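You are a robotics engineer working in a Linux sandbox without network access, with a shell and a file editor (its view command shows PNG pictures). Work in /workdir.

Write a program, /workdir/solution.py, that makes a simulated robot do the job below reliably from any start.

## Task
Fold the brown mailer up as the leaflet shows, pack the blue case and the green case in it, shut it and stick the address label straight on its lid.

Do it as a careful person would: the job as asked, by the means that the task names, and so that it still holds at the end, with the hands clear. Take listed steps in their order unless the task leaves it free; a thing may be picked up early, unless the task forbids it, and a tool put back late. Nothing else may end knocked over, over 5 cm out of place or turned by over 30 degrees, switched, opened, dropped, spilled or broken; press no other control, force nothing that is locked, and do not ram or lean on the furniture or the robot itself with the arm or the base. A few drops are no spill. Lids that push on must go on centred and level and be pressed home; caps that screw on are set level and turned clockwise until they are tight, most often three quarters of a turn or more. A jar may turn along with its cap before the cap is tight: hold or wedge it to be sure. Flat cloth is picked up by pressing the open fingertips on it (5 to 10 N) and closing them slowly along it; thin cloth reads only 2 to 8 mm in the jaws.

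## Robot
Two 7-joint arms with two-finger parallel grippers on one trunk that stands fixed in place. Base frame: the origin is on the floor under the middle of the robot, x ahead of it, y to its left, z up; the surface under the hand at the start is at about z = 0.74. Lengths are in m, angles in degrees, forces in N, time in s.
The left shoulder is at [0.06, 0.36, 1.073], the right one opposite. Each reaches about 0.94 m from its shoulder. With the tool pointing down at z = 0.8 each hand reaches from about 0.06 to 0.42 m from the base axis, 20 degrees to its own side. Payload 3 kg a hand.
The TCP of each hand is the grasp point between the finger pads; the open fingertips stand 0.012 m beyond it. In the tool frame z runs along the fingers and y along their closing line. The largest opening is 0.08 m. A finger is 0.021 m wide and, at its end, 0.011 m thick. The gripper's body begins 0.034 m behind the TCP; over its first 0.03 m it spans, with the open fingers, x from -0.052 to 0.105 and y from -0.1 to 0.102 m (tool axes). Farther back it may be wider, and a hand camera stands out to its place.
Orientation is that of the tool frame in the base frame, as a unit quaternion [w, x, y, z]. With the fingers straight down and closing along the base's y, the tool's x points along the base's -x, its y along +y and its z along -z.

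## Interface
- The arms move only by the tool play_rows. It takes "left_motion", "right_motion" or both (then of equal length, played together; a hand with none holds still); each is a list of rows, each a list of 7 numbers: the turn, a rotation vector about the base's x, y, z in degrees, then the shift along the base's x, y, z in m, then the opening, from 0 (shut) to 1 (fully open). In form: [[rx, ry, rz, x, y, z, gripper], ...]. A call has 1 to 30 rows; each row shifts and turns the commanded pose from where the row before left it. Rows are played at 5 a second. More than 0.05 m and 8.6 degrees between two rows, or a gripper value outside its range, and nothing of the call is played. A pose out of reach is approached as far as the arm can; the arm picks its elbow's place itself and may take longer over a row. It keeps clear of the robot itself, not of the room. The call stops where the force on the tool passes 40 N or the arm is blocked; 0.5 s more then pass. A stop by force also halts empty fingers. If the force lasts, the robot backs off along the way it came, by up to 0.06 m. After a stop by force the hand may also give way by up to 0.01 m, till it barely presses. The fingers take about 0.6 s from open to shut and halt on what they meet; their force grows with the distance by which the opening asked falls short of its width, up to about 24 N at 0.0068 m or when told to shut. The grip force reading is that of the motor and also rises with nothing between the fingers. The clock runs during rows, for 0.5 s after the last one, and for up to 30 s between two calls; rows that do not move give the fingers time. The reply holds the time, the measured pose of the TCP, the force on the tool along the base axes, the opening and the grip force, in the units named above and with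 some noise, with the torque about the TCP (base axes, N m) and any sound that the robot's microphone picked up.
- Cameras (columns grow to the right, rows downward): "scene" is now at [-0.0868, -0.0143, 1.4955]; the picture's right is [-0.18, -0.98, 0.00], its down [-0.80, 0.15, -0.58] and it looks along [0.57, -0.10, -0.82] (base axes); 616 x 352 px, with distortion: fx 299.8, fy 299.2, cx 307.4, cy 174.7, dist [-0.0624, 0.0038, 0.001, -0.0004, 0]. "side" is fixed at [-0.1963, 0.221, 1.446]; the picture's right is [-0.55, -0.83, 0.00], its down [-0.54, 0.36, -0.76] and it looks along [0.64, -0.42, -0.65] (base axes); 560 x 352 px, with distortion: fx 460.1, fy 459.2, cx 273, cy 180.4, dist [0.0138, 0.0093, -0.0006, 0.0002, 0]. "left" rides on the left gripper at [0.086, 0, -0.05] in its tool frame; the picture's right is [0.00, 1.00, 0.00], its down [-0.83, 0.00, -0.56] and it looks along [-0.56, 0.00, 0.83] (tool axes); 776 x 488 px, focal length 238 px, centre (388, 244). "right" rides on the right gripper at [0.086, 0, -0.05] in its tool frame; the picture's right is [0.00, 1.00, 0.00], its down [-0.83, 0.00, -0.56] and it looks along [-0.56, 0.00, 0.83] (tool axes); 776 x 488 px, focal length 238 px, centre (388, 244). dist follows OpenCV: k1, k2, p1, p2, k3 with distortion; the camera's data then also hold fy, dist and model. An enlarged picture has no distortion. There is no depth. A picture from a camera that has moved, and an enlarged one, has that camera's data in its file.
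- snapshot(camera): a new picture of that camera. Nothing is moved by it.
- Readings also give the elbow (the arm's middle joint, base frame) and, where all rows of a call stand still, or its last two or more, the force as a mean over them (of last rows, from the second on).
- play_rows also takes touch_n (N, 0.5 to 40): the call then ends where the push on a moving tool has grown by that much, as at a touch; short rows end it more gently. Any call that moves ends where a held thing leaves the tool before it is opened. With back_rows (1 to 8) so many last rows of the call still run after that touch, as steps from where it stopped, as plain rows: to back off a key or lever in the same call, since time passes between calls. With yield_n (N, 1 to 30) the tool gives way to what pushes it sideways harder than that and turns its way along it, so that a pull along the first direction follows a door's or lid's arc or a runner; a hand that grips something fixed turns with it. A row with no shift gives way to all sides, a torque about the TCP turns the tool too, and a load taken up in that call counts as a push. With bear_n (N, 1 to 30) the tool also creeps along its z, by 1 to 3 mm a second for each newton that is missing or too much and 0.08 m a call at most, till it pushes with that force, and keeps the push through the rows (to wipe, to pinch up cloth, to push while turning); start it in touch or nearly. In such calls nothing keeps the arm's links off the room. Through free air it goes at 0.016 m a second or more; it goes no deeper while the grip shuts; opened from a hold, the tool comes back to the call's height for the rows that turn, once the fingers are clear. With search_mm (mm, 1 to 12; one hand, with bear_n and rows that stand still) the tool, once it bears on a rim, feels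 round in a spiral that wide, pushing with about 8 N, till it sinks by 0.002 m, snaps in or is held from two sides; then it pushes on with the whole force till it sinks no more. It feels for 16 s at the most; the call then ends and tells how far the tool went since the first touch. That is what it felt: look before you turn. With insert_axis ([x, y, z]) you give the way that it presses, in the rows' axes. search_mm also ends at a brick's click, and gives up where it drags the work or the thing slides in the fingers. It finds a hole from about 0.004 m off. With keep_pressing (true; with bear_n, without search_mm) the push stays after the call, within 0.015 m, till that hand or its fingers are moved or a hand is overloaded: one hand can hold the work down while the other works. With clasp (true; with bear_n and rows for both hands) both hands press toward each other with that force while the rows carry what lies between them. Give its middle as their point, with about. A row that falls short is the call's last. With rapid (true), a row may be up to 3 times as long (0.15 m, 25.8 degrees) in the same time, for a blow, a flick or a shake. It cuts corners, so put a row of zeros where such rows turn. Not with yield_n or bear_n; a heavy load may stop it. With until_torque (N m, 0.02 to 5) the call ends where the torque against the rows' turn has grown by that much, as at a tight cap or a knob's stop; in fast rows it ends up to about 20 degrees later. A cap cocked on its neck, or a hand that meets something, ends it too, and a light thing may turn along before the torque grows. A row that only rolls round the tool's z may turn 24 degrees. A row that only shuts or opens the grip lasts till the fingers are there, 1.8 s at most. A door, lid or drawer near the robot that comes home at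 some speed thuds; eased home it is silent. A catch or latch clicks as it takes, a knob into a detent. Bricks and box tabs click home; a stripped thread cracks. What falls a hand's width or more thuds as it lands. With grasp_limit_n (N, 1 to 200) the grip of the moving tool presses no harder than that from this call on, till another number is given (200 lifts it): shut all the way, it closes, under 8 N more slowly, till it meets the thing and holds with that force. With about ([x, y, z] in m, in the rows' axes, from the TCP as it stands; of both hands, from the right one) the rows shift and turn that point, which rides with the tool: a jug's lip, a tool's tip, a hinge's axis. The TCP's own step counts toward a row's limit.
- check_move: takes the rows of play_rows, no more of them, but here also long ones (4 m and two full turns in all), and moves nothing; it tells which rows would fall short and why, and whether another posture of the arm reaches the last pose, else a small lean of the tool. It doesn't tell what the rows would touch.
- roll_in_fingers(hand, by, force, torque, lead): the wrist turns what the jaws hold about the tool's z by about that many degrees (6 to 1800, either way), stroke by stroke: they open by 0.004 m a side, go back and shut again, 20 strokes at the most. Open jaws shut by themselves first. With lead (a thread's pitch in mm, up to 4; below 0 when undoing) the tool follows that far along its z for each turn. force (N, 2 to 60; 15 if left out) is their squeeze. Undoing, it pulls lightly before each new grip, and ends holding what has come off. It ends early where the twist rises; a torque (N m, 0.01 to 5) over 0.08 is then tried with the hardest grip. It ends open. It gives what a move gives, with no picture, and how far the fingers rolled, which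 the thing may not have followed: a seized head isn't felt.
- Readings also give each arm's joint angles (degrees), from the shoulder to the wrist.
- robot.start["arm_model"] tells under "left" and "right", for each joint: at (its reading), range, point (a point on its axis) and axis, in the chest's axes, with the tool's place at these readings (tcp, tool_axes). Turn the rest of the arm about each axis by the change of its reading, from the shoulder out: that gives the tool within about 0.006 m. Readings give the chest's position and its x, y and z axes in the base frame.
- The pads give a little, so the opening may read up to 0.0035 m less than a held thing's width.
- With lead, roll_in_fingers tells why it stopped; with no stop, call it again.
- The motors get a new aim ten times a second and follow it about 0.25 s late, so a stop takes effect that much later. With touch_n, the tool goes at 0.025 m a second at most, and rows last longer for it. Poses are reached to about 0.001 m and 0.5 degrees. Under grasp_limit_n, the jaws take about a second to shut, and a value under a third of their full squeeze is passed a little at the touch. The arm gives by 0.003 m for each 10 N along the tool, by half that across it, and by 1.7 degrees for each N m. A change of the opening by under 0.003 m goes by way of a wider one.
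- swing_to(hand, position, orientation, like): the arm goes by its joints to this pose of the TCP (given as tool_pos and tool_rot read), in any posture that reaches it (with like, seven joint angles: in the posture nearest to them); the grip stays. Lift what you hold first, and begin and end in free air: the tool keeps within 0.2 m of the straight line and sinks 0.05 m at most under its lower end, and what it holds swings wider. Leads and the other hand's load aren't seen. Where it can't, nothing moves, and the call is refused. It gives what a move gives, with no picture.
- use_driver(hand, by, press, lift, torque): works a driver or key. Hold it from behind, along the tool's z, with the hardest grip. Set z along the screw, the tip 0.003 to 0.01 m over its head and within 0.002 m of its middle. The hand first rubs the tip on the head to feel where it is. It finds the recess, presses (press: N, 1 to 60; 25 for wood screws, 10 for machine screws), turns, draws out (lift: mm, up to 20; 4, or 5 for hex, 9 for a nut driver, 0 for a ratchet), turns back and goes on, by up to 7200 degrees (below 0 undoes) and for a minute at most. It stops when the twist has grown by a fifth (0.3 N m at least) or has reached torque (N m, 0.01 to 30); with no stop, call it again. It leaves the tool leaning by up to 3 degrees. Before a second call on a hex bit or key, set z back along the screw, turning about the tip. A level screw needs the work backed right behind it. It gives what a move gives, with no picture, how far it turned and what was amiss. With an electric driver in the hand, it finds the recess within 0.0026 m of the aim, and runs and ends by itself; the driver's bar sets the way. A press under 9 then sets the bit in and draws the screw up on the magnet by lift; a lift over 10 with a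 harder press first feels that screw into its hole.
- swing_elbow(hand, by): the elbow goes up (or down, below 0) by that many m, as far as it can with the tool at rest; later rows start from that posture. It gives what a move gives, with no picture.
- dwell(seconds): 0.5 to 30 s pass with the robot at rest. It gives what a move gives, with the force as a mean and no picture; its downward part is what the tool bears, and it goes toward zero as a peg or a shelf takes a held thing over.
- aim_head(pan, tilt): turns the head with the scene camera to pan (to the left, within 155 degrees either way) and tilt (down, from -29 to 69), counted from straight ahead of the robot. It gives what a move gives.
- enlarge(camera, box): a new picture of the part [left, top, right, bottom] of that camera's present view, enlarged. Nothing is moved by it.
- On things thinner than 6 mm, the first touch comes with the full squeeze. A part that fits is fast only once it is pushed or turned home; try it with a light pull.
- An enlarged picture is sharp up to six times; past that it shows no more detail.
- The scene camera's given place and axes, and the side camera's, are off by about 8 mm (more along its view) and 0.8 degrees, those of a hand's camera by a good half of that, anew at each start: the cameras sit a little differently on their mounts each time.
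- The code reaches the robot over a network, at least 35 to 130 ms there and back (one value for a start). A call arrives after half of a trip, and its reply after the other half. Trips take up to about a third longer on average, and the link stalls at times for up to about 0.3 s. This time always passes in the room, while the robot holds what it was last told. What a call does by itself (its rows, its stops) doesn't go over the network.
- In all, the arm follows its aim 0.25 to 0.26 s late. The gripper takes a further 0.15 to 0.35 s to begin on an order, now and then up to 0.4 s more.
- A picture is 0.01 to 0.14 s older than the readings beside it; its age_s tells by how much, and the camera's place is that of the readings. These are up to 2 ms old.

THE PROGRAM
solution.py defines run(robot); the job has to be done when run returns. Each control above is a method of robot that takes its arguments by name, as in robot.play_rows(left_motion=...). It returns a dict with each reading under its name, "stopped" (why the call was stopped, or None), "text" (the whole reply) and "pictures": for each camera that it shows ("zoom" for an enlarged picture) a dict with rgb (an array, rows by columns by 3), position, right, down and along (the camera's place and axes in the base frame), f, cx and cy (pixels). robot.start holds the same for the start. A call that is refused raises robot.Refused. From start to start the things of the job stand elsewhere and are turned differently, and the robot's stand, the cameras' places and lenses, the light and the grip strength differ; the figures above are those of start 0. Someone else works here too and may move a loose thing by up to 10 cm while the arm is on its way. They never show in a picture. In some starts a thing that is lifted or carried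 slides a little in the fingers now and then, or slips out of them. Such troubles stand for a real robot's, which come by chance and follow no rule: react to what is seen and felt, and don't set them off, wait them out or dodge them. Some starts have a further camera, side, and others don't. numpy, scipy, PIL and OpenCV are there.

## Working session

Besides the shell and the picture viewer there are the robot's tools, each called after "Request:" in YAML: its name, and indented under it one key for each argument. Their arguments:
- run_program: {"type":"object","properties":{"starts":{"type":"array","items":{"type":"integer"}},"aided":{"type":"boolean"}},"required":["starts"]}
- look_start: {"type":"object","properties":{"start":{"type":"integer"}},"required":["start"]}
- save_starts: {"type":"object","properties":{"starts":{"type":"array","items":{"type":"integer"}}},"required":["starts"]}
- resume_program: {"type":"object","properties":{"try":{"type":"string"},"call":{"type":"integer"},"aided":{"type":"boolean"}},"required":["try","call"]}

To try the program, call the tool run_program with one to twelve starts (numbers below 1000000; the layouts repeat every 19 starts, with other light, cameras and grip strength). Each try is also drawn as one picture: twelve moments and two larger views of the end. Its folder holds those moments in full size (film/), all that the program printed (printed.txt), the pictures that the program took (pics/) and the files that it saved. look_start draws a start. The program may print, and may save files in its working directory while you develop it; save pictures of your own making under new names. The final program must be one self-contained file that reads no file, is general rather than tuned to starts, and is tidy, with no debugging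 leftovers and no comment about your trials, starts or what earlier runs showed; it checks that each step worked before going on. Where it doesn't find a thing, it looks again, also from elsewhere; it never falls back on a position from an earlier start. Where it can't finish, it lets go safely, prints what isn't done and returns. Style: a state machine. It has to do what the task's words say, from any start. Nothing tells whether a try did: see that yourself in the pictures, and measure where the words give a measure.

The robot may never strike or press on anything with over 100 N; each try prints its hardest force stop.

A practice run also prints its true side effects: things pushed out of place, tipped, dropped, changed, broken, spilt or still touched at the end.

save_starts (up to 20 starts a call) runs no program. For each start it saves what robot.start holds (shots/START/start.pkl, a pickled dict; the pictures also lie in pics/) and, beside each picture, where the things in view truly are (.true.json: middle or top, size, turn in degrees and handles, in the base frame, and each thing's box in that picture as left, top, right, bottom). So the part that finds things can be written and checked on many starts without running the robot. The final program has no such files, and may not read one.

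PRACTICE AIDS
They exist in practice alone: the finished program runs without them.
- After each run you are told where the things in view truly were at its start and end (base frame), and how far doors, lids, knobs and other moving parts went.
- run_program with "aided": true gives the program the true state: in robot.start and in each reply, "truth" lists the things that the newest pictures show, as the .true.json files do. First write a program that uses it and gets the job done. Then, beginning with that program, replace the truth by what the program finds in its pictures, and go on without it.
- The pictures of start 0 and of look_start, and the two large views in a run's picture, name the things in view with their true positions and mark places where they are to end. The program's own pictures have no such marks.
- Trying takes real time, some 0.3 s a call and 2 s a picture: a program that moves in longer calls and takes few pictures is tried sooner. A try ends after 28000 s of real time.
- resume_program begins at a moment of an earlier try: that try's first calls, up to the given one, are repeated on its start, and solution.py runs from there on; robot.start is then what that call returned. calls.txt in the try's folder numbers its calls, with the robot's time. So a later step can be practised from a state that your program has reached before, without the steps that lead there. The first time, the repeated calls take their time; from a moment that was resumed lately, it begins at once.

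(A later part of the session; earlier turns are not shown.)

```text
truly, at the end (base frame, m): brown mailer middle [0.398, -0.176, 0.741], turned -92.0 degrees; case middle [0.599, 0.186, 0.748], turned -107.0 degrees; brown mailer inside top [0.402, -0.176, 0.743], turned -92.0 degrees; case middle [0.582, 0.045, 0.748], turned 56.0 degrees; address label middle [0.388, -0.519, 0.74], turned -63.0 degrees; label feeder middle [0.463, -0.461, 0.777], turned -68.0 degrees; brown mailer right inner wall middle [0.392, -0.352, 0.741], turned to -0.0 degrees (shut 90.0, open 0.0); brown mailer right wall top middle [0.393, -0.321, 0.741], turned to -0.0 degrees (shut 90.0, open 0.0); guide pin middle [0.44, 0.315, 0.792], turned -90.0 degrees; guide pin middle [0.39, 0.315, 0.792], turned -90.0 degrees; brown mailer right outer wall middle [0.395, -0.288, 0.741], turned to -0.0 degrees (shut 90.0, open 0.0); brown mailer right back ear middle [0.468, -0.278, 0.741], turned to 0.0 degrees (shut 90.0, open 0.0); brown mailer right front ear middle [0.322, -0.273, 0.741], turned to -0.0 degrees (shut 90.0, open 0.0); pin block middle [0.415, 0.315, 0.752], turned -90.0 degrees; small black plate middle [0.555, 0.325, 0.76], turned -90.0 degrees; small black plate middle [0.555, 0.405, 0.76], turned -90.0 degrees
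truly, parts that move: brown mailer right inner wall turns from 90 (shut) to 0 (open) degrees: -0 at the start, -0 to -0 on the way, -0 at the end; brown mailer right wall top turns from 90 (shut) to 0 (open) degrees: -0 at the start, -0 to -0 on the way, -0 at the end; brown mailer right outer wall turns from 90 (shut) to 0 (open) degrees: -0 at the start, -0 to -0 on the way, -0 at the end; brown mailer right back ear turns from 90 (shut) to 0 (open) degrees: 0 at the start, 0 to 0 on the way, 0 at the end; brown mailer right front ear turns from 90 (shut) to 0 (open) degrees: -0 at the start, -0 to -0 on the way, -0 at the end; brown mailer left lid wing turns from 90 (shut) to 0 (open) degrees: 0 at the start, 0 to 0 on the way, 0 at the end; brown mailer right lid wing turns from 90 (shut) to 0 (open) degrees: 0 at the start, 0 to 0 on the way, 0 at the end; brown mailer left back ear turns from 90 (shut) to 0 (open) degrees: 0 at the start, 0 to 0 on the way, 0 at the end
Traceback (most recent call last):
  File "solution.py", line 2200, in run
    first=tweak(job)
  File "solution.py", line 2215, in tweak
    R.take_label(find); R.rest(); H.swing('right',*R.label_way(R.grasp)); g0=R.grasp
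    ~~~~~~~~~~~~^^^^^^
  File "solution.py", line 1623, in take_label
    self.move(beside(find(), skew).backed(30).raised(13))
                     ~~~~^^
  File "solution.py", line 2212, in find
    L=E.find_label(); return Site(Site(L.point((bx,-33,0)),L.yaw+by).point((0,33,0)),L.yaw+by)
  File "solution.py", line 2159, in g
    try: out=f(s,*a); return out
             ~^^^^^^
  File "solution.py", line 969, in find_label
    self.fit_fed_label(self.views(("right", "scene"), on_table(self.label.point((0, 0, FEEDER_Z))), 200))
    ~~~~~~~~~~~~~~~~~~^^^^^^^^^^^^^^^^^^^^^^^^^^^^^^^^^^^^^^^^^^^^^^^^^^^^^^^^^^^^^^^^^^^^^^^^^^^^^^^^^^^
  File "solution.py", line 966, in fit_fed_label
    self.label, _ = self.fit_label(views, self.FED_LABEL, region, feeder)
                    ~~~~~~~~~~~~~~^^^^^^^^^^^^^^^^^^^^^^^^^^^^^^^^^^^^^^^
  File "solution.py", line 960, in fit_label
    raise Lost("the label is not in sight")
<run_path>.Lost: the label is not in sight

start 6: the program ran to its end; ended at 57 s after 29 calls; force stops 0; side effects: order label is still touched; picture: runs/083_start6/film.png
truly, at the start (base frame, m): brown mailer middle [0.631, -0.062, 0.742], turned -117.0 degrees; case middle [0.731, 0.275, 0.748], turned 156.0 degrees; brown mailer inside top [0.635, -0.064, 0.743], turned -117.0 degrees; case middle [0.781, 0.133, 0.748], turned -16.0 degrees; address label middle [0.797, -0.39, 0.815], turned -119.0 degrees; guide pin middle [0.59, 0.365, 0.792], turned -90.0 degrees; guide pin middle [0.64, 0.365, 0.792], turned -90.0 degrees; pin block middle [0.615, 0.365, 0.752], turned -90.0 degrees; brown mailer left front ear middle [0.612, 0.059, 0.742], turned to -0.0 degrees (shut 90.0, open 0.0); brown mailer right inner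 wall middle [0.551, -0.22, 0.742], turned to -0.0 degrees (shut 90.0, open 0.0); brown mailer right wall top middle [0.566, -0.192, 0.742], turned to -0.0 degrees (shut 90.0, open 0.0); brown mailer right back ear middle [0.651, -0.184, 0.742], turned to -0.0 degrees (shut 90.0, open 0.0); brown mailer right lid wing middle [0.72, -0.212, 0.742], turned to -0.0 degrees (shut 90.0, open 0.0); brown mailer right outer wall middle [0.58, -0.163, 0.742], turned to -0.0 degrees (shut 90.0, open 0.0); brown mailer left inner wall middle [0.711, 0.095, 0.742], turned to -0.0 degrees (shut 90.0, open 0.0); brown mailer left wall top middle [0.697, 0.067, 0.742], turned to -0.0 degrees (shut 90.0, open 0.0)
truly, at the end (base frame, m): brown mailer middle [0.631, -0.062, 0.742], turned -117.0 degrees; case middle [0.731, 0.275, 0.748], turned 156.0 degrees; brown mailer inside top [0.635, -0.064, 0.743], turned -117.0 degrees; case middle [0.781, 0.133, 0.748], turned -16.0 degrees; address label middle [0.598, -0.063, 0.847], turned -88.0 degrees; brown mailer front wall middle [0.565, -0.029, 0.742], turned to -0.0 degrees (shut 90.0, open 0.0); brown mailer right front ear middle [0.521, -0.118, 0.742], turned to -0.0 degrees (shut 90.0, open 0.0); brown mailer right outer wall middle [0.58, -0.163, 0.742], turned to -0.0 degrees (shut 90.0, open 0.0); brown mailer right wall top middle [0.566, -0.192, 0.742], turned to -0.0 degrees (shut 90.0, open 0.0); brown mailer back wall middle [0.698, -0.096, 0.742], turned to -0.1 degrees (shut 90.0, open 0.0); brown mailer right back ear middle [0.651, -0.184, 0.742], turned to -0.0 degrees (shut 90.0, open 0.0); brown mailer left front ear middle [0.612, 0.059, 0.742], turned to -0.0 degrees (shut 90.0, open 0.0); brown mailer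 right inner wall middle [0.551, -0.22, 0.742], turned to -0.0 degrees (shut 90.0, open 0.0); brown mailer left outer wall middle [0.682, 0.038, 0.742], turned to -0.0 degrees (shut 90.0, open 0.0); brown mailer left back ear middle [0.741, -0.007, 0.742], turned to 0.0 degrees (shut 90.0, open 0.0); brown mailer left wall top middle [0.697, 0.067, 0.742], turned to -0.0 degrees (shut 90.0, open 0.0)
truly, parts that move: brown mailer left front ear turns from 90 (shut) to 0 (open) degrees: -0 at the start, -0 to -0 on the way, -0 at the end; brown mailer right inner wall turns from 90 (shut) to 0 (open) degrees: -0 at the start, -0 to -0 on the way, -0 at the end; brown mailer right wall top turns from 90 (shut) to 0 (open) degrees: -0 at the start, -0 to -0 on the way, -0 at the end; brown mailer right back ear turns from 90 (shut) to 0 (open) degrees: -0 at the start, -0 to -0 on the way, -0 at the end; brown mailer right lid wing turns from 90 (shut) to 0 (open) degrees: -0 at the start, -0 to -0 on the way, -0 at the end; brown mailer right outer wall turns from 90 (shut) to 0 (open) degrees: -0 at the start, -0 to -0 on the way, -0 at the end; brown mailer left inner wall turns from 90 (shut) to 0 (open) degrees: -0 at the start, -0 to -0 on the way, -0 at the end; brown mailer left wall top turns from 90 (shut) to 0 (open) degrees: -0 at the start, -0 to -0 on the way, -0 at the end
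bx9 by6 sk0 skew -4.0 aside 13.7 short 7.8 m0.81 true aside 11.8 short 11.4 n0.5
  over lid [  0.8  21.3 107. ] 0.0 61

start 7: the program ran to its end; ended at 56 s after 30 calls; force stops 0; side effects: none; picture: runs/083_start7/film.png
truly, at the start (base frame, m): brown mailer middle [0.716, -0.092, 0.742], turned 100.0 degrees; case middle [0.451, 0.064, 0.748], turned -42.0 degrees; brown mailer inside top [0.712, -0.092, 0.743], turned 100.0 degrees; case middle [0.566, 0.12, 0.748], turned 94.0 degrees; address label middle [0.434, -0.477, 0.815], turned -69.0 degrees; guide pin middle [0.49, 0.315, 0.792], turned -90.0 degrees; guide pin middle [0.44, 0.315, 0.792], turned -90.0 degrees; label feeder middle [0.48, -0.459, 0.777], turned -69.0 degrees; pin block middle [0.465, 0.315, 0.752], turned -90.0 degrees; brown mailer left lid wing middle [0.587, -0.209, 0.742], turned to -0.0 degrees (shut 90.0, open 0.0); small black plate middle [0.605, 0.325, 0.76], turned -90.0 degrees; brown mailer left back ear middle [0.661, -0.203, 0.742], turned to 0.0 degrees (shut 90.0, open 0.0); brown mailer right lid wing middle [0.554, -0.026, 0.742], turned to -0.0 degrees (shut 90.0, open 0.0); brown mailer right inner wall middle [0.684, 0.082, 0.742], turned to -0.0 degrees (shut 90.0, open 0.0); brown mailer right back ear middle [0.626, -0.007, 0.742], turned to -0.0 degrees (shut 90.0, open 0.0); brown mailer left inner wall middle [0.747, -0.265, 0.742], turned to -0.0 degrees (shut 90.0, open 0.0)
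truly, at the end (base frame, m): brown mailer middle [0.716, -0.092, 0.742], turned 100.0 degrees; case middle [0.451, 0.064, 0.748], turned -42.0 degrees; brown mailer inside top [0.712, -0.092, 0.743], turned 100.0 degrees; case middle [0.566, 0.12, 0.748], turned 94.0 degrees; address label middle [0.552, -0.332, 0.741], turned 22.0 degrees; brown mailer tuck flap middle [0.502, -0.13, 0.742], turned to 0.0 degrees (shut 90.0, open 0.0); brown mailer lid middle [0.57, -0.118, 0.742], turned to -0.0 degrees (shut 90.0, open 0.0); brown mailer right lid wing middle [0.554, -0.026, 0.742], turned to -0.0 degrees (shut 90.0, open 0.0); brown mailer left lid wing middle [0.587, -0.209, 0.742], turned to -0.0 degrees (shut 90.0, open 0.0); brown mailer back wall middle [0.642, -0.105, 0.742], turned to -0.1 degrees (shut 90.0, open 0.0); brown mailer right back ear middle [0.626, -0.007, 0.742], turned to -0.0 degrees (shut 90.0, open 0.0); guide pin middle [0.44, 0.315, 0.792], turned -90.0 degrees; brown mailer left back ear middle [0.661, -0.203, 0.742], turned to 0.0 degrees (shut 90.0, open 0.0); guide pin middle [0.49, 0.315, 0.792], turned -90.0 degrees; pin block middle [0.465, 0.315, 0.752], turned -90.0 degrees; brown mailer right outer wall middle [0.696, 0.019, 0.742], turned to -0.0 degrees (shut 90.0, open 0.0)
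truly, parts that move: brown mailer left lid wing turns from 90 (shut) to 0 (open) degrees: -0 at the start, -0 to -0 on the way, -0 at the end; brown mailer left back ear turns from 90 (shut) to 0 (open) degrees: 0 at the start, 0 to 0 on the way, 0 at the end; brown mailer right lid wing turns from 90 (shut) to 0 (open) degrees: -0 at the start, -0 to -0 on the way, -0 at the end; brown mailer right inner wall turns from 90 (shut) to 0 (open) degrees: -0 at the start, -0 to -0 on the way, -0 at the end; brown mailer right back ear turns from 90 (shut) to 0 (open) degrees: -0 at the start, -0 to -0 on the way, -0 at the end; brown mailer left inner wall turns from 90 (shut) to 0 (open) degrees: -0 at the start, -0 to -0 on the way, -0 at the end; brown mailer tuck flap turns from 90 (shut) to 0 (open) degrees: 0 at the start, 0 to 0 on the way, 0 at the end; brown mailer lid turns from 90 (shut) to 0 (open) degrees: -0 at the start, -0 to -0 on the way, -0 at the end
bx9 by0 sk10 LOST m0.00 true aside -233.7 short 106.8 n184.8
  over lid [219.3  61.7   1. ] -70.0 1

start 9: the program ran to its end; ended at 59 s after 28 calls; force stops 0; side effects: order label is still touched; picture: runs/083_start9/film.png
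truly, at the start (base frame, m): brown mailer middle [0.452, -0.288, 0.742], turned 23.0 degrees; case middle [0.349, 0.041, 0.748], turned -102.0 degrees; brown mailer inside top [0.451, -0.285, 0.743], turned 23.0 degrees; case middle [0.536, 0.036, 0.748], turned -21.0 degrees; address label middle [0.549, -0.439, 0.815], turned -118.0 degrees; brown mailer left front ear middle [0.389, -0.394, 0.742], turned to -0.0 degrees (shut 90.0, open 0.0); label feeder middle [0.593, -0.462, 0.777], turned -118.0 degrees; brown mailer front wall middle [0.481, -0.357, 0.742], turned to -0.0 degrees (shut 90.0, open 0.0); brown mailer left outer wall middle [0.349, -0.332, 0.742], turned to -0.0 degrees (shut 90.0, open 0.0); brown mailer left wall top middle [0.319, -0.345, 0.742], turned to -0.0 degrees (shut 90.0, open 0.0); brown mailer left inner wall middle [0.29, -0.357, 0.742], turned to -0.0 degrees (shut 90.0, open 0.0); brown mailer right front ear middle [0.572, -0.317, 0.742], turned to -0.0 degrees (shut 90.0, open 0.0); brown mailer tuck flap middle [0.368, -0.089, 0.742], turned to 0.0 degrees (shut 90.0, open 0.0); brown mailer left back ear middle [0.332, -0.26, 0.742], turned to 0.0 degrees (shut 90.0, open 0.0); brown mailer right lid wing middle [0.48, -0.117, 0.742], turned to -0.0 degrees (shut 90.0, open 0.0); brown mailer lid middle [0.395, -0.153, 0.742], turned to -0.0 degrees (shut 90.0, open 0.0)
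truly, at the end (base frame, m): brown mailer middle [0.452, -0.288, 0.742], turned 23.0 degrees; case middle [0.349, 0.041, 0.748], turned -102.0 degrees; brown mailer inside top [0.451, -0.285, 0.743], turned 23.0 degrees; case middle [0.536, 0.036, 0.748], turned -21.0 degrees; address label middle [0.5, -0.173, 0.854], turned -88.0 degrees; brown mailer right back ear middle [0.515, -0.182, 0.742], turned to -0.0 degrees (shut 90.0, open 0.0); brown mailer right lid wing middle [0.48, -0.117, 0.742], turned to -0.0 degrees (shut 90.0, open 0.0); brown mailer back wall middle [0.423, -0.22, 0.742], turned to -0.1 degrees (shut 90.0, open 0.0); brown mailer lid middle [0.395, -0.153, 0.742], turned to -0.0 degrees (shut 90.0, open 0.0); brown mailer right outer wall middle [0.556, -0.244, 0.742], turned to -0.0 degrees (shut 90.0, open 0.0); brown mailer right wall top middle [0.586, -0.232, 0.742], turned to -0.0 degrees (shut 90.0, open 0.0); brown mailer tuck flap middle [0.368, -0.089, 0.742], turned to 0.0 degrees (shut 90.0, open 0.0); brown mailer right inner wall middle [0.615, -0.219, 0.742], turned to -0.0 degrees (shut 90.0, open 0.0); brown mailer right front ear middle [0.572, -0.317, 0.742], turned to -0.0 degrees (shut 90.0, open 0.0); brown mailer left lid wing middle [0.309, -0.189, 0.742], turned to -0.0 degrees (shut 90.0, open 0.0); brown mailer left back ear middle [0.332, -0.26, 0.742], turned to 0.0 degrees (shut 90.0, open 0.0)
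truly, parts that move: brown mailer left front ear turns from 90 (shut) to 0 (open) degrees: -0 at the start, -0 to -0 on the way, -0 at the end; brown mailer front wall turns from 90 (shut) to 0 (open) degrees: -0 at the start, -0 to -0 on the way, -0 at the end; brown mailer left outer wall turns from 90 (shut) to 0 (open) degrees: -0 at the start, -0 to -0 on the way, -0 at the end; brown mailer left wall top turns from 90 (shut) to 0 (open) degrees: -0 at the start, -0 to -0 on the way, -0 at the end; brown mailer left inner wall turns from 90 (shut) to 0 (open) degrees: -0 at the start, -0 to -0 on the way, -0 at the end; brown mailer right front ear turns from 90 (shut) to 0 (open) degrees: -0 at the start, -0 to -0 on the way, -0 at the end; brown mailer tuck flap turns from 90 (shut) to 0 (open) degrees: 0 at the start, 0 to 0 on the way, 0 at the end; brown mailer left back ear turns from 90 (shut) to 0 (open) degrees: 0 at the start, 0 to 0 on the way, 0 at the end
bx-9 by0 sk10 LOST m0.13 true aside -12.5 short 3.2 n-0.7
  over lid [ 10.6  17.  115. ] 0.0 62

start 14: the program crashed; ended at 7 s after 7 calls; force stops 0; side effects: none; picture: runs/083_start14/film.png
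truly, at the start (base frame, m): brown mailer middle [0.484, -0.229, 0.742], turned -41.0 degrees; case middle [0.378, 0.09, 0.748], turned -46.0 degrees; brown mailer inside top [0.486, -0.226, 0.743], turned -41.0 degrees; case middle [0.495, 0.079, 0.748], turned -124.0 degrees; address label middle [0.551, -0.466, 0.815], turned -80.0 degrees; label feeder middle [0.601, -0.457, 0.777], turned -80.0 degrees; leaflet middle [0.781, -0.055, 0.873], turned -76.0 degrees; brown mailer right front ear middle [0.51, -0.35, 0.742], turned to -0.0 degrees (shut 90.0, open 0.0); brown mailer front wall middle [0.434, -0.285, 0.742], turned to -0.0 degrees (shut 90.0, open 0.0); brown mailer right wall top middle [0.592, -0.325, 0.742], turned to 0.0 degrees (shut 90.0, open 0.0); brown mailer right outer wall middle [0.568, -0.304, 0.742], turned to 0.1 degrees (shut 90.0, open 0.0); brown mailer right inner wall middle [0.616, -0.346, 0.742], turned to 0.0 degrees (shut 90.0, open 0.0); brown mailer tuck flap middle [0.627, -0.067, 0.742], turned to -0.0 degrees (shut 90.0, open 0.0); brown mailer left lid wing middle [0.511, -0.058, 0.742], turned to 0.2 degrees (shut 90.0, open 0.0); brown mailer lid middle [0.581, -0.119, 0.742], turned to 0.0 degrees (shut 90.0, open 0.0); brown mailer left front ear middle [0.361, -0.218, 0.742], turned to 0.0 degrees (shut 90.0, open 0.0)
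truly, at the end (base frame, m): brown mailer middle [0.484, -0.229, 0.742], turned -41.0 degrees; case middle [0.378, 0.09, 0.748], turned -46.0 degrees; brown mailer inside top [0.486, -0.226, 0.743], turned -41.0 degrees; case middle [0.495, 0.079, 0.748], turned -124.0 degrees; address label middle [0.551, -0.466, 0.815], turned -80.0 degrees; guide pin middle [0.39, 0.315, 0.792], turned -90.0 degrees; guide pin middle [0.34, 0.315, 0.792], turned -90.0 degrees; small black plate middle [0.505, 0.325, 0.76], turned -90.0 degrees; pin block middle [0.365, 0.315, 0.752], turned -90.0 degrees; small black plate middle [0.505, 0.405, 0.76], turned -90.0 degrees; brown mailer front wall middle [0.434, -0.285, 0.742], turned to -0.0 degrees (shut 90.0, open 0.0); ribbed rest middle [0.505, 0.365, 0.748], turned -90.0 degrees; brown mailer right front ear middle [0.51, -0.35, 0.742], turned to -0.0 degrees (shut 90.0, open 0.0); brown mailer left front ear middle [0.361, -0.218, 0.742], turned to 0.0 degrees (shut 90.0, open 0.0); brown mailer right outer wall middle [0.568, -0.304, 0.742], turned to 0.1 degrees (shut 90.0, open 0.0); nest tray middle [0.365, 0.49, 0.757], turned -90.0 degrees
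truly, parts that move: brown mailer right front ear turns from 90 (shut) to 0 (open) degrees: -0 at the start, -0 to -0 on the way, -0 at the end; brown mailer front wall turns from 90 (shut) to 0 (open) degrees: -0 at the start, -0 to -0 on the way, -0 at the end; brown mailer right wall top turns from 90 (shut) to 0 (open) degrees: 0 at the start, 0 to 0 on the way, 0 at the end; brown mailer right outer wall turns from 90 (shut) to 0 (open) degrees: 0.1 at the start, 0.1 to 0.1 on the way, 0.1 at the end; brown mailer right inner wall turns from 90 (shut) to 0 (open) degrees: 0 at the start, 0 to 0 on the way, 0 at the end; brown mailer tuck flap turns from 90 (shut) to 0 (open) degrees: -0 at the start, -0 to -0 on the way, -0 at the end; brown mailer left lid wing turns from 90 (shut) to 0 (open) degrees: 0.2 at the start, 0.2 to 0.2 on the way, 0.2 at the end; brown mailer lid turns from 90 (shut) to 0 (open) degrees: 0 at the start, 0 to 0 on the way, 0 at the end
Traceback (most recent call last):
  File "solution.py", line 2200, in run
    first=tweak(job)
  File "solution.py", line 2208, in tweak
    job.attempt=1; job.survey(); E=job.eyes; R=job.right; H=job.hands
                   ~~~~~~~~~~^^
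  File "solution.py", line 1874, in survey
    self.eyes.survey()
    ~~~~~~~~~~~~~~~~^^
  File "solution.py", line 2159, in g
    try: out=f(s,*a); return out
             ~^^^^^^
  File "solution.py", line 830, in survey
    self.fit_case(views, colour, self.over_mat(10, -100))
    ~~~~~~~~~~~~~^^^^^^^^^^^^^^^^^^^^^^^^^^^^^^^^^^^^^^^^
  File "solution.py", line 923, in fit_case
    raise Lost(f"the {colour} case is not in sight")
<run_path>.Lost: the green case is not in sight

start 15: the program ran to its end; ended at 57 s after 28 calls; force stops 0; side effects: order label is still touched; picture: runs/083_start15/film.png
truly, at the start (base frame, m): brown mailer middle [0.49, -0.317, 0.742], turned 85.0 degrees; case middle [0.452, 0.128, 0.748], turned 87.0 degrees; brown mailer inside top [0.486, -0.316, 0.743], turned 85.0 degrees; case middle [0.404, -0.038, 0.748], turned 136.0 degrees; address label middle [0.603, -0.527, 0.815], turned -79.0 degrees; brown mailer left inner wall middle [0.475, -0.492, 0.742], turned to -0.0 degrees (shut 90.0, open 0.0); brown mailer left wall top middle [0.478, -0.461, 0.742], turned to -0.0 degrees (shut 90.0, open 0.0); brown mailer left outer wall middle [0.48, -0.429, 0.742], turned to -0.0 degrees (shut 90.0, open 0.0); brown mailer left back ear middle [0.409, -0.41, 0.742], turned to 0.0 degrees (shut 90.0, open 0.0); brown mailer left front ear middle [0.554, -0.422, 0.742], turned to -0.0 degrees (shut 90.0, open 0.0); label feeder middle [0.652, -0.517, 0.777], turned -79.0 degrees; brown mailer left lid wing middle [0.335, -0.397, 0.742], turned to -0.0 degrees (shut 90.0, open 0.0); brown mailer back wall middle [0.415, -0.311, 0.742], turned to -0.1 degrees (shut 90.0, open 0.0); brown mailer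 front wall middle [0.564, -0.323, 0.742], turned to -0.0 degrees (shut 90.0, open 0.0); brown mailer lid middle [0.343, -0.305, 0.742], turned to -0.1 degrees (shut 90.0, open 0.0); brown mailer tuck flap middle [0.274, -0.299, 0.741], turned to -0.0 degrees (shut 90.0, open 0.0)
truly, at the end (base frame, m): brown mailer middle [0.49, -0.317, 0.742], turned 85.0 degrees; case middle [0.452, 0.128, 0.748], turned 87.0 degrees; brown mailer inside top [0.486, -0.316, 0.743], turned 85.0 degrees; case middle [0.404, -0.038, 0.748], turned 136.0 degrees; address label middle [0.499, -0.159, 0.854], turned -88.0 degrees; brown mailer right wall top middle [0.502, -0.172, 0.742], turned to -0.0 degrees (shut 90.0, open 0.0); brown mailer right inner wall middle [0.504, -0.141, 0.742], turned to -0.0 degrees (shut 90.0, open 0.0); brown mailer right outer wall middle [0.499, -0.205, 0.742], turned to -0.0 degrees (shut 90.0, open 0.0); brown mailer right back ear middle [0.425, -0.211, 0.742], turned to -0.0 degrees (shut 90.0, open 0.0); brown mailer right front ear middle [0.57, -0.224, 0.742], turned to -0.0 degrees (shut 90.0, open 0.0); brown mailer right lid wing middle [0.351, -0.212, 0.742], turned to -0.0 degrees (shut 90.0, open 0.0); brown mailer back wall middle [0.415, -0.311, 0.742], turned to -0.1 degrees (shut 90.0, open 0.0); brown mailer front wall middle [0.564, -0.323, 0.742], turned to -0.0 degrees (shut 90.0, open 0.0); guide pin middle [0.44, 0.265, 0.792], turned -90.0 degrees; guide pin middle [0.39, 0.265, 0.792], turned -90.0 degrees; brown mailer lid middle [0.343, -0.305, 0.742], turned to -0.1 degrees (shut 90.0, open 0.0)
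truly, parts that move: brown mailer left inner wall turns from 90 (shut) to 0 (open) degrees: -0 at the start, -0 to -0 on the way, -0 at the end; brown mailer left wall top turns from 90 (shut) to 0 (open) degrees: -0 at the start, -0 to -0 on the way, -0 at the end; brown mailer left outer wall turns from 90 (shut) to 0 (open) degrees: -0 at the start, -0 to -0 on the way, -0 at the end; brown mailer left back ear turns from 90 (shut) to 0 (open) degrees: 0 at the start, 0 to 0 on the way, 0 at the end; brown mailer left front ear turns from 90 (shut) to 0 (open) degrees: -0 at the start, -0 to -0 on the way, -0 at the end; brown mailer left lid wing turns from 90 (shut) to 0 (open) degrees: -0 at the start, -0 to -0 on the way, -0 at the end; brown mailer back wall turns from 90 (shut) to 0 (open) degrees: -0.1 at the start, -0.1 to -0.1 on the way, -0.1 at the end; brown mailer front wall turns from 90 (shut) to 0 (open) degrees: -0 at the start, -0 to -0 on the way, -0 at the end
bx0 by0 sk10 LOST m0.50 true aside -0.5 short 3.8 n-0.1
  over lid [  0.6  16.3 114. ] 0.0 61

start 17: the program ran to its end; ended at 57 s after 31 calls; force stops 0; side effects: order label is still touched; picture: runs/083_start17/film.png
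truly, at the start (base frame, m): brown mailer middle [0.595, -0.063, 0.742], turned 46.0 degrees; case middle [0.544, 0.209, 0.748], turned 46.0 degrees; brown mailer inside top [0.592, -0.061, 0.743], turned 46.0 degrees; case middle [0.714, 0.157, 0.748], turned -170.0 degrees; address label middle [0.515, -0.418, 0.815], turned -84.0 degrees; brown mailer right lid wing middle [0.554, 0.106, 0.742], turned to -0.0 degrees (shut 90.0, open 0.0); brown mailer right back ear middle [0.612, 0.059, 0.742], turned to -0.0 degrees (shut 90.0, open 0.0); guide pin middle [0.54, 0.365, 0.792], turned -90.0 degrees; label feeder middle [0.565, -0.413, 0.777], turned -84.0 degrees; guide pin middle [0.49, 0.365, 0.792], turned -90.0 degrees; brown mailer right inner wall middle [0.717, 0.063, 0.742], turned to -0.0 degrees (shut 90.0, open 0.0); brown mailer right wall top middle [0.695, 0.04, 0.742], turned to -0.0 degrees (shut 90.0, open 0.0); brown mailer lid middle [0.489, 0.039, 0.742], turned to -0.0 degrees (shut 90.0, open 0.0); brown mailer right outer wall middle [0.673, 0.017, 0.742], turned to -0.0 degrees (shut 90.0, open 0.0); brown mailer tuck flap middle [0.439, 0.087, 0.742], turned to 0.0 degrees (shut 90.0, open 0.0); brown mailer back wall middle [0.541, -0.011, 0.742], turned to -0.1 degrees (shut 90.0, open 0.0)
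truly, at the end (base frame, m): brown mailer middle [0.595, -0.063, 0.742], turned 46.0 degrees; case middle [0.544, 0.209, 0.748], turned 46.0 degrees; brown mailer inside top [0.592, -0.061, 0.743], turned 46.0 degrees; case middle [0.714, 0.157, 0.748], turned -170.0 degrees; address label middle [0.515, -0.065, 0.848], turned -88.0 degrees; brown mailer left back ear middle [0.473, -0.084, 0.742], turned to 0.0 degrees (shut 90.0, open 0.0); brown mailer back wall middle [0.541, -0.011, 0.742], turned to -0.1 degrees (shut 90.0, open 0.0); brown mailer left lid wing middle [0.424, -0.028, 0.742], turned to -0.0 degrees (shut 90.0, open 0.0); brown mailer left outer wall middle [0.516, -0.144, 0.742], turned to -0.0 degrees (shut 90.0, open 0.0); brown mailer lid middle [0.489, 0.039, 0.742], turned to -0.0 degrees (shut 90.0, open 0.0); brown mailer left wall top middle [0.494, -0.167, 0.742], turned to -0.0 degrees (shut 90.0, open 0.0); brown mailer left inner wall middle [0.472, -0.19, 0.742], turned to -0.0 degrees (shut 90.0, open 0.0); brown mailer left front ear middle [0.578, -0.186, 0.742], turned to -0.0 degrees (shut 90.0, open 0.0); brown mailer tuck flap middle [0.439, 0.087, 0.742], turned to 0.0 degrees (shut 90.0, open 0.0); brown mailer front wall middle [0.648, -0.115, 0.742], turned to -0.0 degrees (shut 90.0, open 0.0); brown mailer right back ear middle [0.612, 0.059, 0.742], turned to -0.0 degrees (shut 90.0, open 0.0)
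truly, parts that move: brown mailer right lid wing turns from 90 (shut) to 0 (open) degrees: -0 at the start, -0 to -0 on the way, -0 at the end; brown mailer right back ear turns from 90 (shut) to 0 (open) degrees: -0 at the start, -0 to -0 on the way, -0 at the end; brown mailer right inner wall turns from 90 (shut) to 0 (open) degrees: -0 at the start, -0 to -0 on the way, -0 at the end; brown mailer right wall top turns from 90 (shut) to 0 (open) degrees: -0 at the start, -0 to -0 on the way, -0 at the end; brown mailer lid turns from 90 (shut) to 0 (open) degrees: -0 at the start, -0 to -0 on the way, -0 at the end; brown mailer right outer wall turns from 90 (shut) to 0 (open) degrees: -0 at the start, -0 to -0 on the way, -0 at the end; brown mailer tuck flap turns from 90 (shut) to 0 (open) degrees: 0 at the start, 0 to 0 on the way, 0 at the end; brown mailer back wall turns from 90 (shut) to 0 (open) degrees: -0.1 at the start, -0.1 to -0.1 on the way, -0.1 at the end
bx-9 by0 sk0 skew 0.6 aside -10.6 short 3.3 m0.73 true aside -9.7 short 6.5 n0.2
  over lid [ -1.2  22.4 108. ] 0.0 61
```

```bash
cd /workdir; ls dev | head -100; ls runs | tail -30; wc -l dev/*.py | tail -80
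```

```text
c1.py
clear.py
consts.py
core.py
data.py
dbg.py
e32.py
e40.py
e41.py
e42.py
e50.py
e51.py
e52.py
e53.py
e54.py
e55.py
ed.py
eyes.py
final_a.py
fold.py
g.py
job.py
kin.py
lay.py
lib.py
lk.py
m.py
mk.sh
mo.py
mock.py
mont.py
obst.py
off.py
old
old65
old66
old68
old70
old79
old82
ortho.py
p
picks.py
pipe.py
pr.sh
pv.py
re2.py
rl.py
rp.py
rs.py
s1.py
s2.py
s3.py
sec.sh
shape.py
sight.py
smoke.py
st1.py
stub.py
sum.sh
t.py
t1.py
t10.py
t11.py
t12.py
t13.py
t14.py
t15.py
t2.py
t3.py
t4.py
t5.py
t6.py
t7.py
t8.py
t9.py
v1.py
v10.py
v11.py
v12.py
v13.py
v2.py
v3.py
v4.py
v5.py
v6.py
v7.py
v8.py
v9.py
081_start126
081_start128
081_start130
081_start132
081_start133
081_start134
082_start136
082_start137
082_start138
082_start139
082_start140
082_start141
082_start142
082_start143
082_start144
082_start145
082_start146
082_start147
083_start0
083_start1
083_start14
083_start15
083_start17
083_start2
083_start3
083_start4
083_start5
083_start6
083_start7
083_start9
    12 dev/c1.py
    29 dev/clear.py
     2 dev/consts.py
   261 dev/core.py
    22 dev/data.py
    91 dev/dbg.py
    42 dev/e32.py
    60 dev/e40.py
    23 dev/e41.py
    14 dev/e42.py
     1 dev/e50.py
     7 dev/e51.py
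    30 dev/e52.py
    11 dev/e53.py
    12 dev/e54.py
    18 dev/e55.py
     9 dev/ed.py
   282 dev/eyes.py
  2083 dev/final_a.py
   720 dev/fold.py
     8 dev/g.py
   397 dev/job.py
   117 dev/kin.py
    15 dev/lay.py
    90 dev/lib.py
    15 dev/lk.py
     7 dev/m.py
    11 dev/mo.py
   179 dev/mock.py
    16 dev/mont.py
    26 dev/obst.py
    24 dev/off.py
    20 dev/ortho.py
     1 dev/picks.py
    72 dev/pipe.py
    12 dev/pv.py
    13 dev/re2.py
    26 dev/rl.py
    52 dev/rp.py
     9 dev/rs.py
    46 dev/s1.py
    13 dev/s2.py
    25 dev/s3.py
    41 dev/shape.py
   295 dev/sight.py
    15 dev/smoke.py
    12 dev/st1.py
   104 dev/stub.py
    48 dev/t.py
    19 dev/t1.py
    22 dev/t10.py
    15 dev/t11.py
    19 dev/t12.py
    17 dev/t13.py
    24 dev/t14.py
    16 dev/t15.py
    10 dev/t2.py
    12 dev/t3.py
    25 dev/t4.py
     5 dev/t5.py
     8 dev/t6.py
    15 dev/t7.py
    16 dev/t8.py
    16 dev/t9.py
    18 dev/v1.py
    11 dev/v10.py
    14 dev/v11.py
    18 dev/v12.py
    18 dev/v13.py
    12 dev/v2.py
     9 dev/v3.py
    19 dev/v4.py
    25 dev/v5.py
    11 dev/v6.py
    19 dev/v7.py
    18 dev/v8.py
    14 dev/v9.py
  5883 total
```

```bash
cd /workdir/dev; cat mk.sh; cat e55.py; diff old82/job.py job.py; diff old82/eyes.py eyes.py
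```

```text
#!/bin/bash
# mk.sh [extra.py] : debug build;  mk.sh final : tidy build
cd /workdir/dev
if [ "$1" = final ]; then cat core.py kin.py shape.py sight.py eyes.py fold.py job.py > ../solution.py
else cat core.py kin.py shape.py sight.py eyes.py fold.py job.py dbg.py consts.py "$@" > ../solution.py; fi
python -c "exec(compile(open('/workdir/solution.py').read(),'s','exec'))"; python -m pyflakes ../solution.py 2>/dev/null | head
def tweak(job):
    job.attempt=1; job.survey(); E=job.eyes; R=job.right; H=job.hands
    g=job.bench.ends['left']; E.site=Site(g.origin+vec(.012,0,0),-88); E.angles['back wall']=90
    k=int(abs(job.robot.start['left_tool_pos'][0])*1e4); bx=(-9,0,9)[k%3]; by=(-6,0,6)[k//3%3]
    def find():
        L=E.find_label(); return Site(Site(L.point((bx,-33,0)),L.yaw+by).point((0,33,0)),L.yaw+by)
    def true():
        T=[t for t in job.robot.snapshot(camera='right')['truth'] if t['name']=='address label']; return T[0]
    R.take_label(find); R.rest(); H.swing('right',*R.label_way(R.grasp)); g0=R.grasp
    try:
        held=E.find_held_label(H.measured('right'),g0.skew); x,y,_=turn(UP,-held.yaw)@on_table(held.origin); out='skew %.1f aside %.1f short %.1f'%(held.yaw-g0.skew,-x,y-11); R.check_grasp()
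    except Lost: out='LOST'
    t=true(); m=H.measured('right'); c=(vec(*t['centre'])-m.backed(-TIP).p)@(m.R[:,[0,2,1]]*[-1,1,1])*1000
    c=turn(UP,-R.grasp.skew)@c
    builtins.print('bx%d by%d sk%d %s m%.2f true aside %.1f short %.1f n%.1f'%(bx,by,g0.skew,out,D.fits[-1],-c[0],c[1]-11,c[2]))
    R.move(R.over_lid(R.grasp,*ROLLING[0]).raised(20),step=15); t=true(); P=E.label_place()
    builtins.print('  over lid',P.local(vec(*t['centre'])),wrap(t['yaw']-P.yaw,180),t['tilt'])
    return False
385c385
<         """Working on the lid loosens the tuck. The label's height shows whether the lid is down."""
---
>         """Working on the lid slides it back and loosens the tuck. The back wall and the label's height show whether it is home again."""
392,393c392,393
<         if rise > 2:
<             raise Trouble(f"the lid stands {rise:.0f} mm too high")
---
>         if rise > 1 or self.eyes.angles["back wall"] < 88.5:
>             raise Trouble("the lid stands ajar")
21c21
<     FED_LABEL, STUCK_LABEL = (Sheet(50, 3 * LABEL_THIRD, z) for z in (FEEDER_Z, RIM_Z))
---
>     FED_LABEL, HELD_LABEL, STUCK_LABEL = (Sheet(50, 3 * LABEL_THIRD, z) for z in (FEEDER_Z, 0, RIM_Z))
263a264,273
> 
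>     def find_held_label(self, hand, yaw):
>         """The label's site between the pads: from the fingertips, with y along the fingers. `yaw` is how it is expected to be turned."""
>         tips, axes = hand.backed(-TIP).p, hand.R[:, [0, 2, 1]] * [-1, 1, 1]
>         view, = self.views(["scene"], on_table(tips), 110)
>         view.picture = view.picture | {axis: view.picture[axis] @ axes for axis in ("right", "down", "along")}
>         view.picture["position"] = (view.picture["position"] - tips) @ axes + UP * TABLE
>         self.cameras.correct([view])
>         region = around(0, 33, 3), around(18, 15, 3), around(yaw, 25, 5)
>         return self.fit_label([view], self.HELD_LABEL, region, self.HELD_LABEL.surround, unsure=1.5, least=0.28)[0]
```

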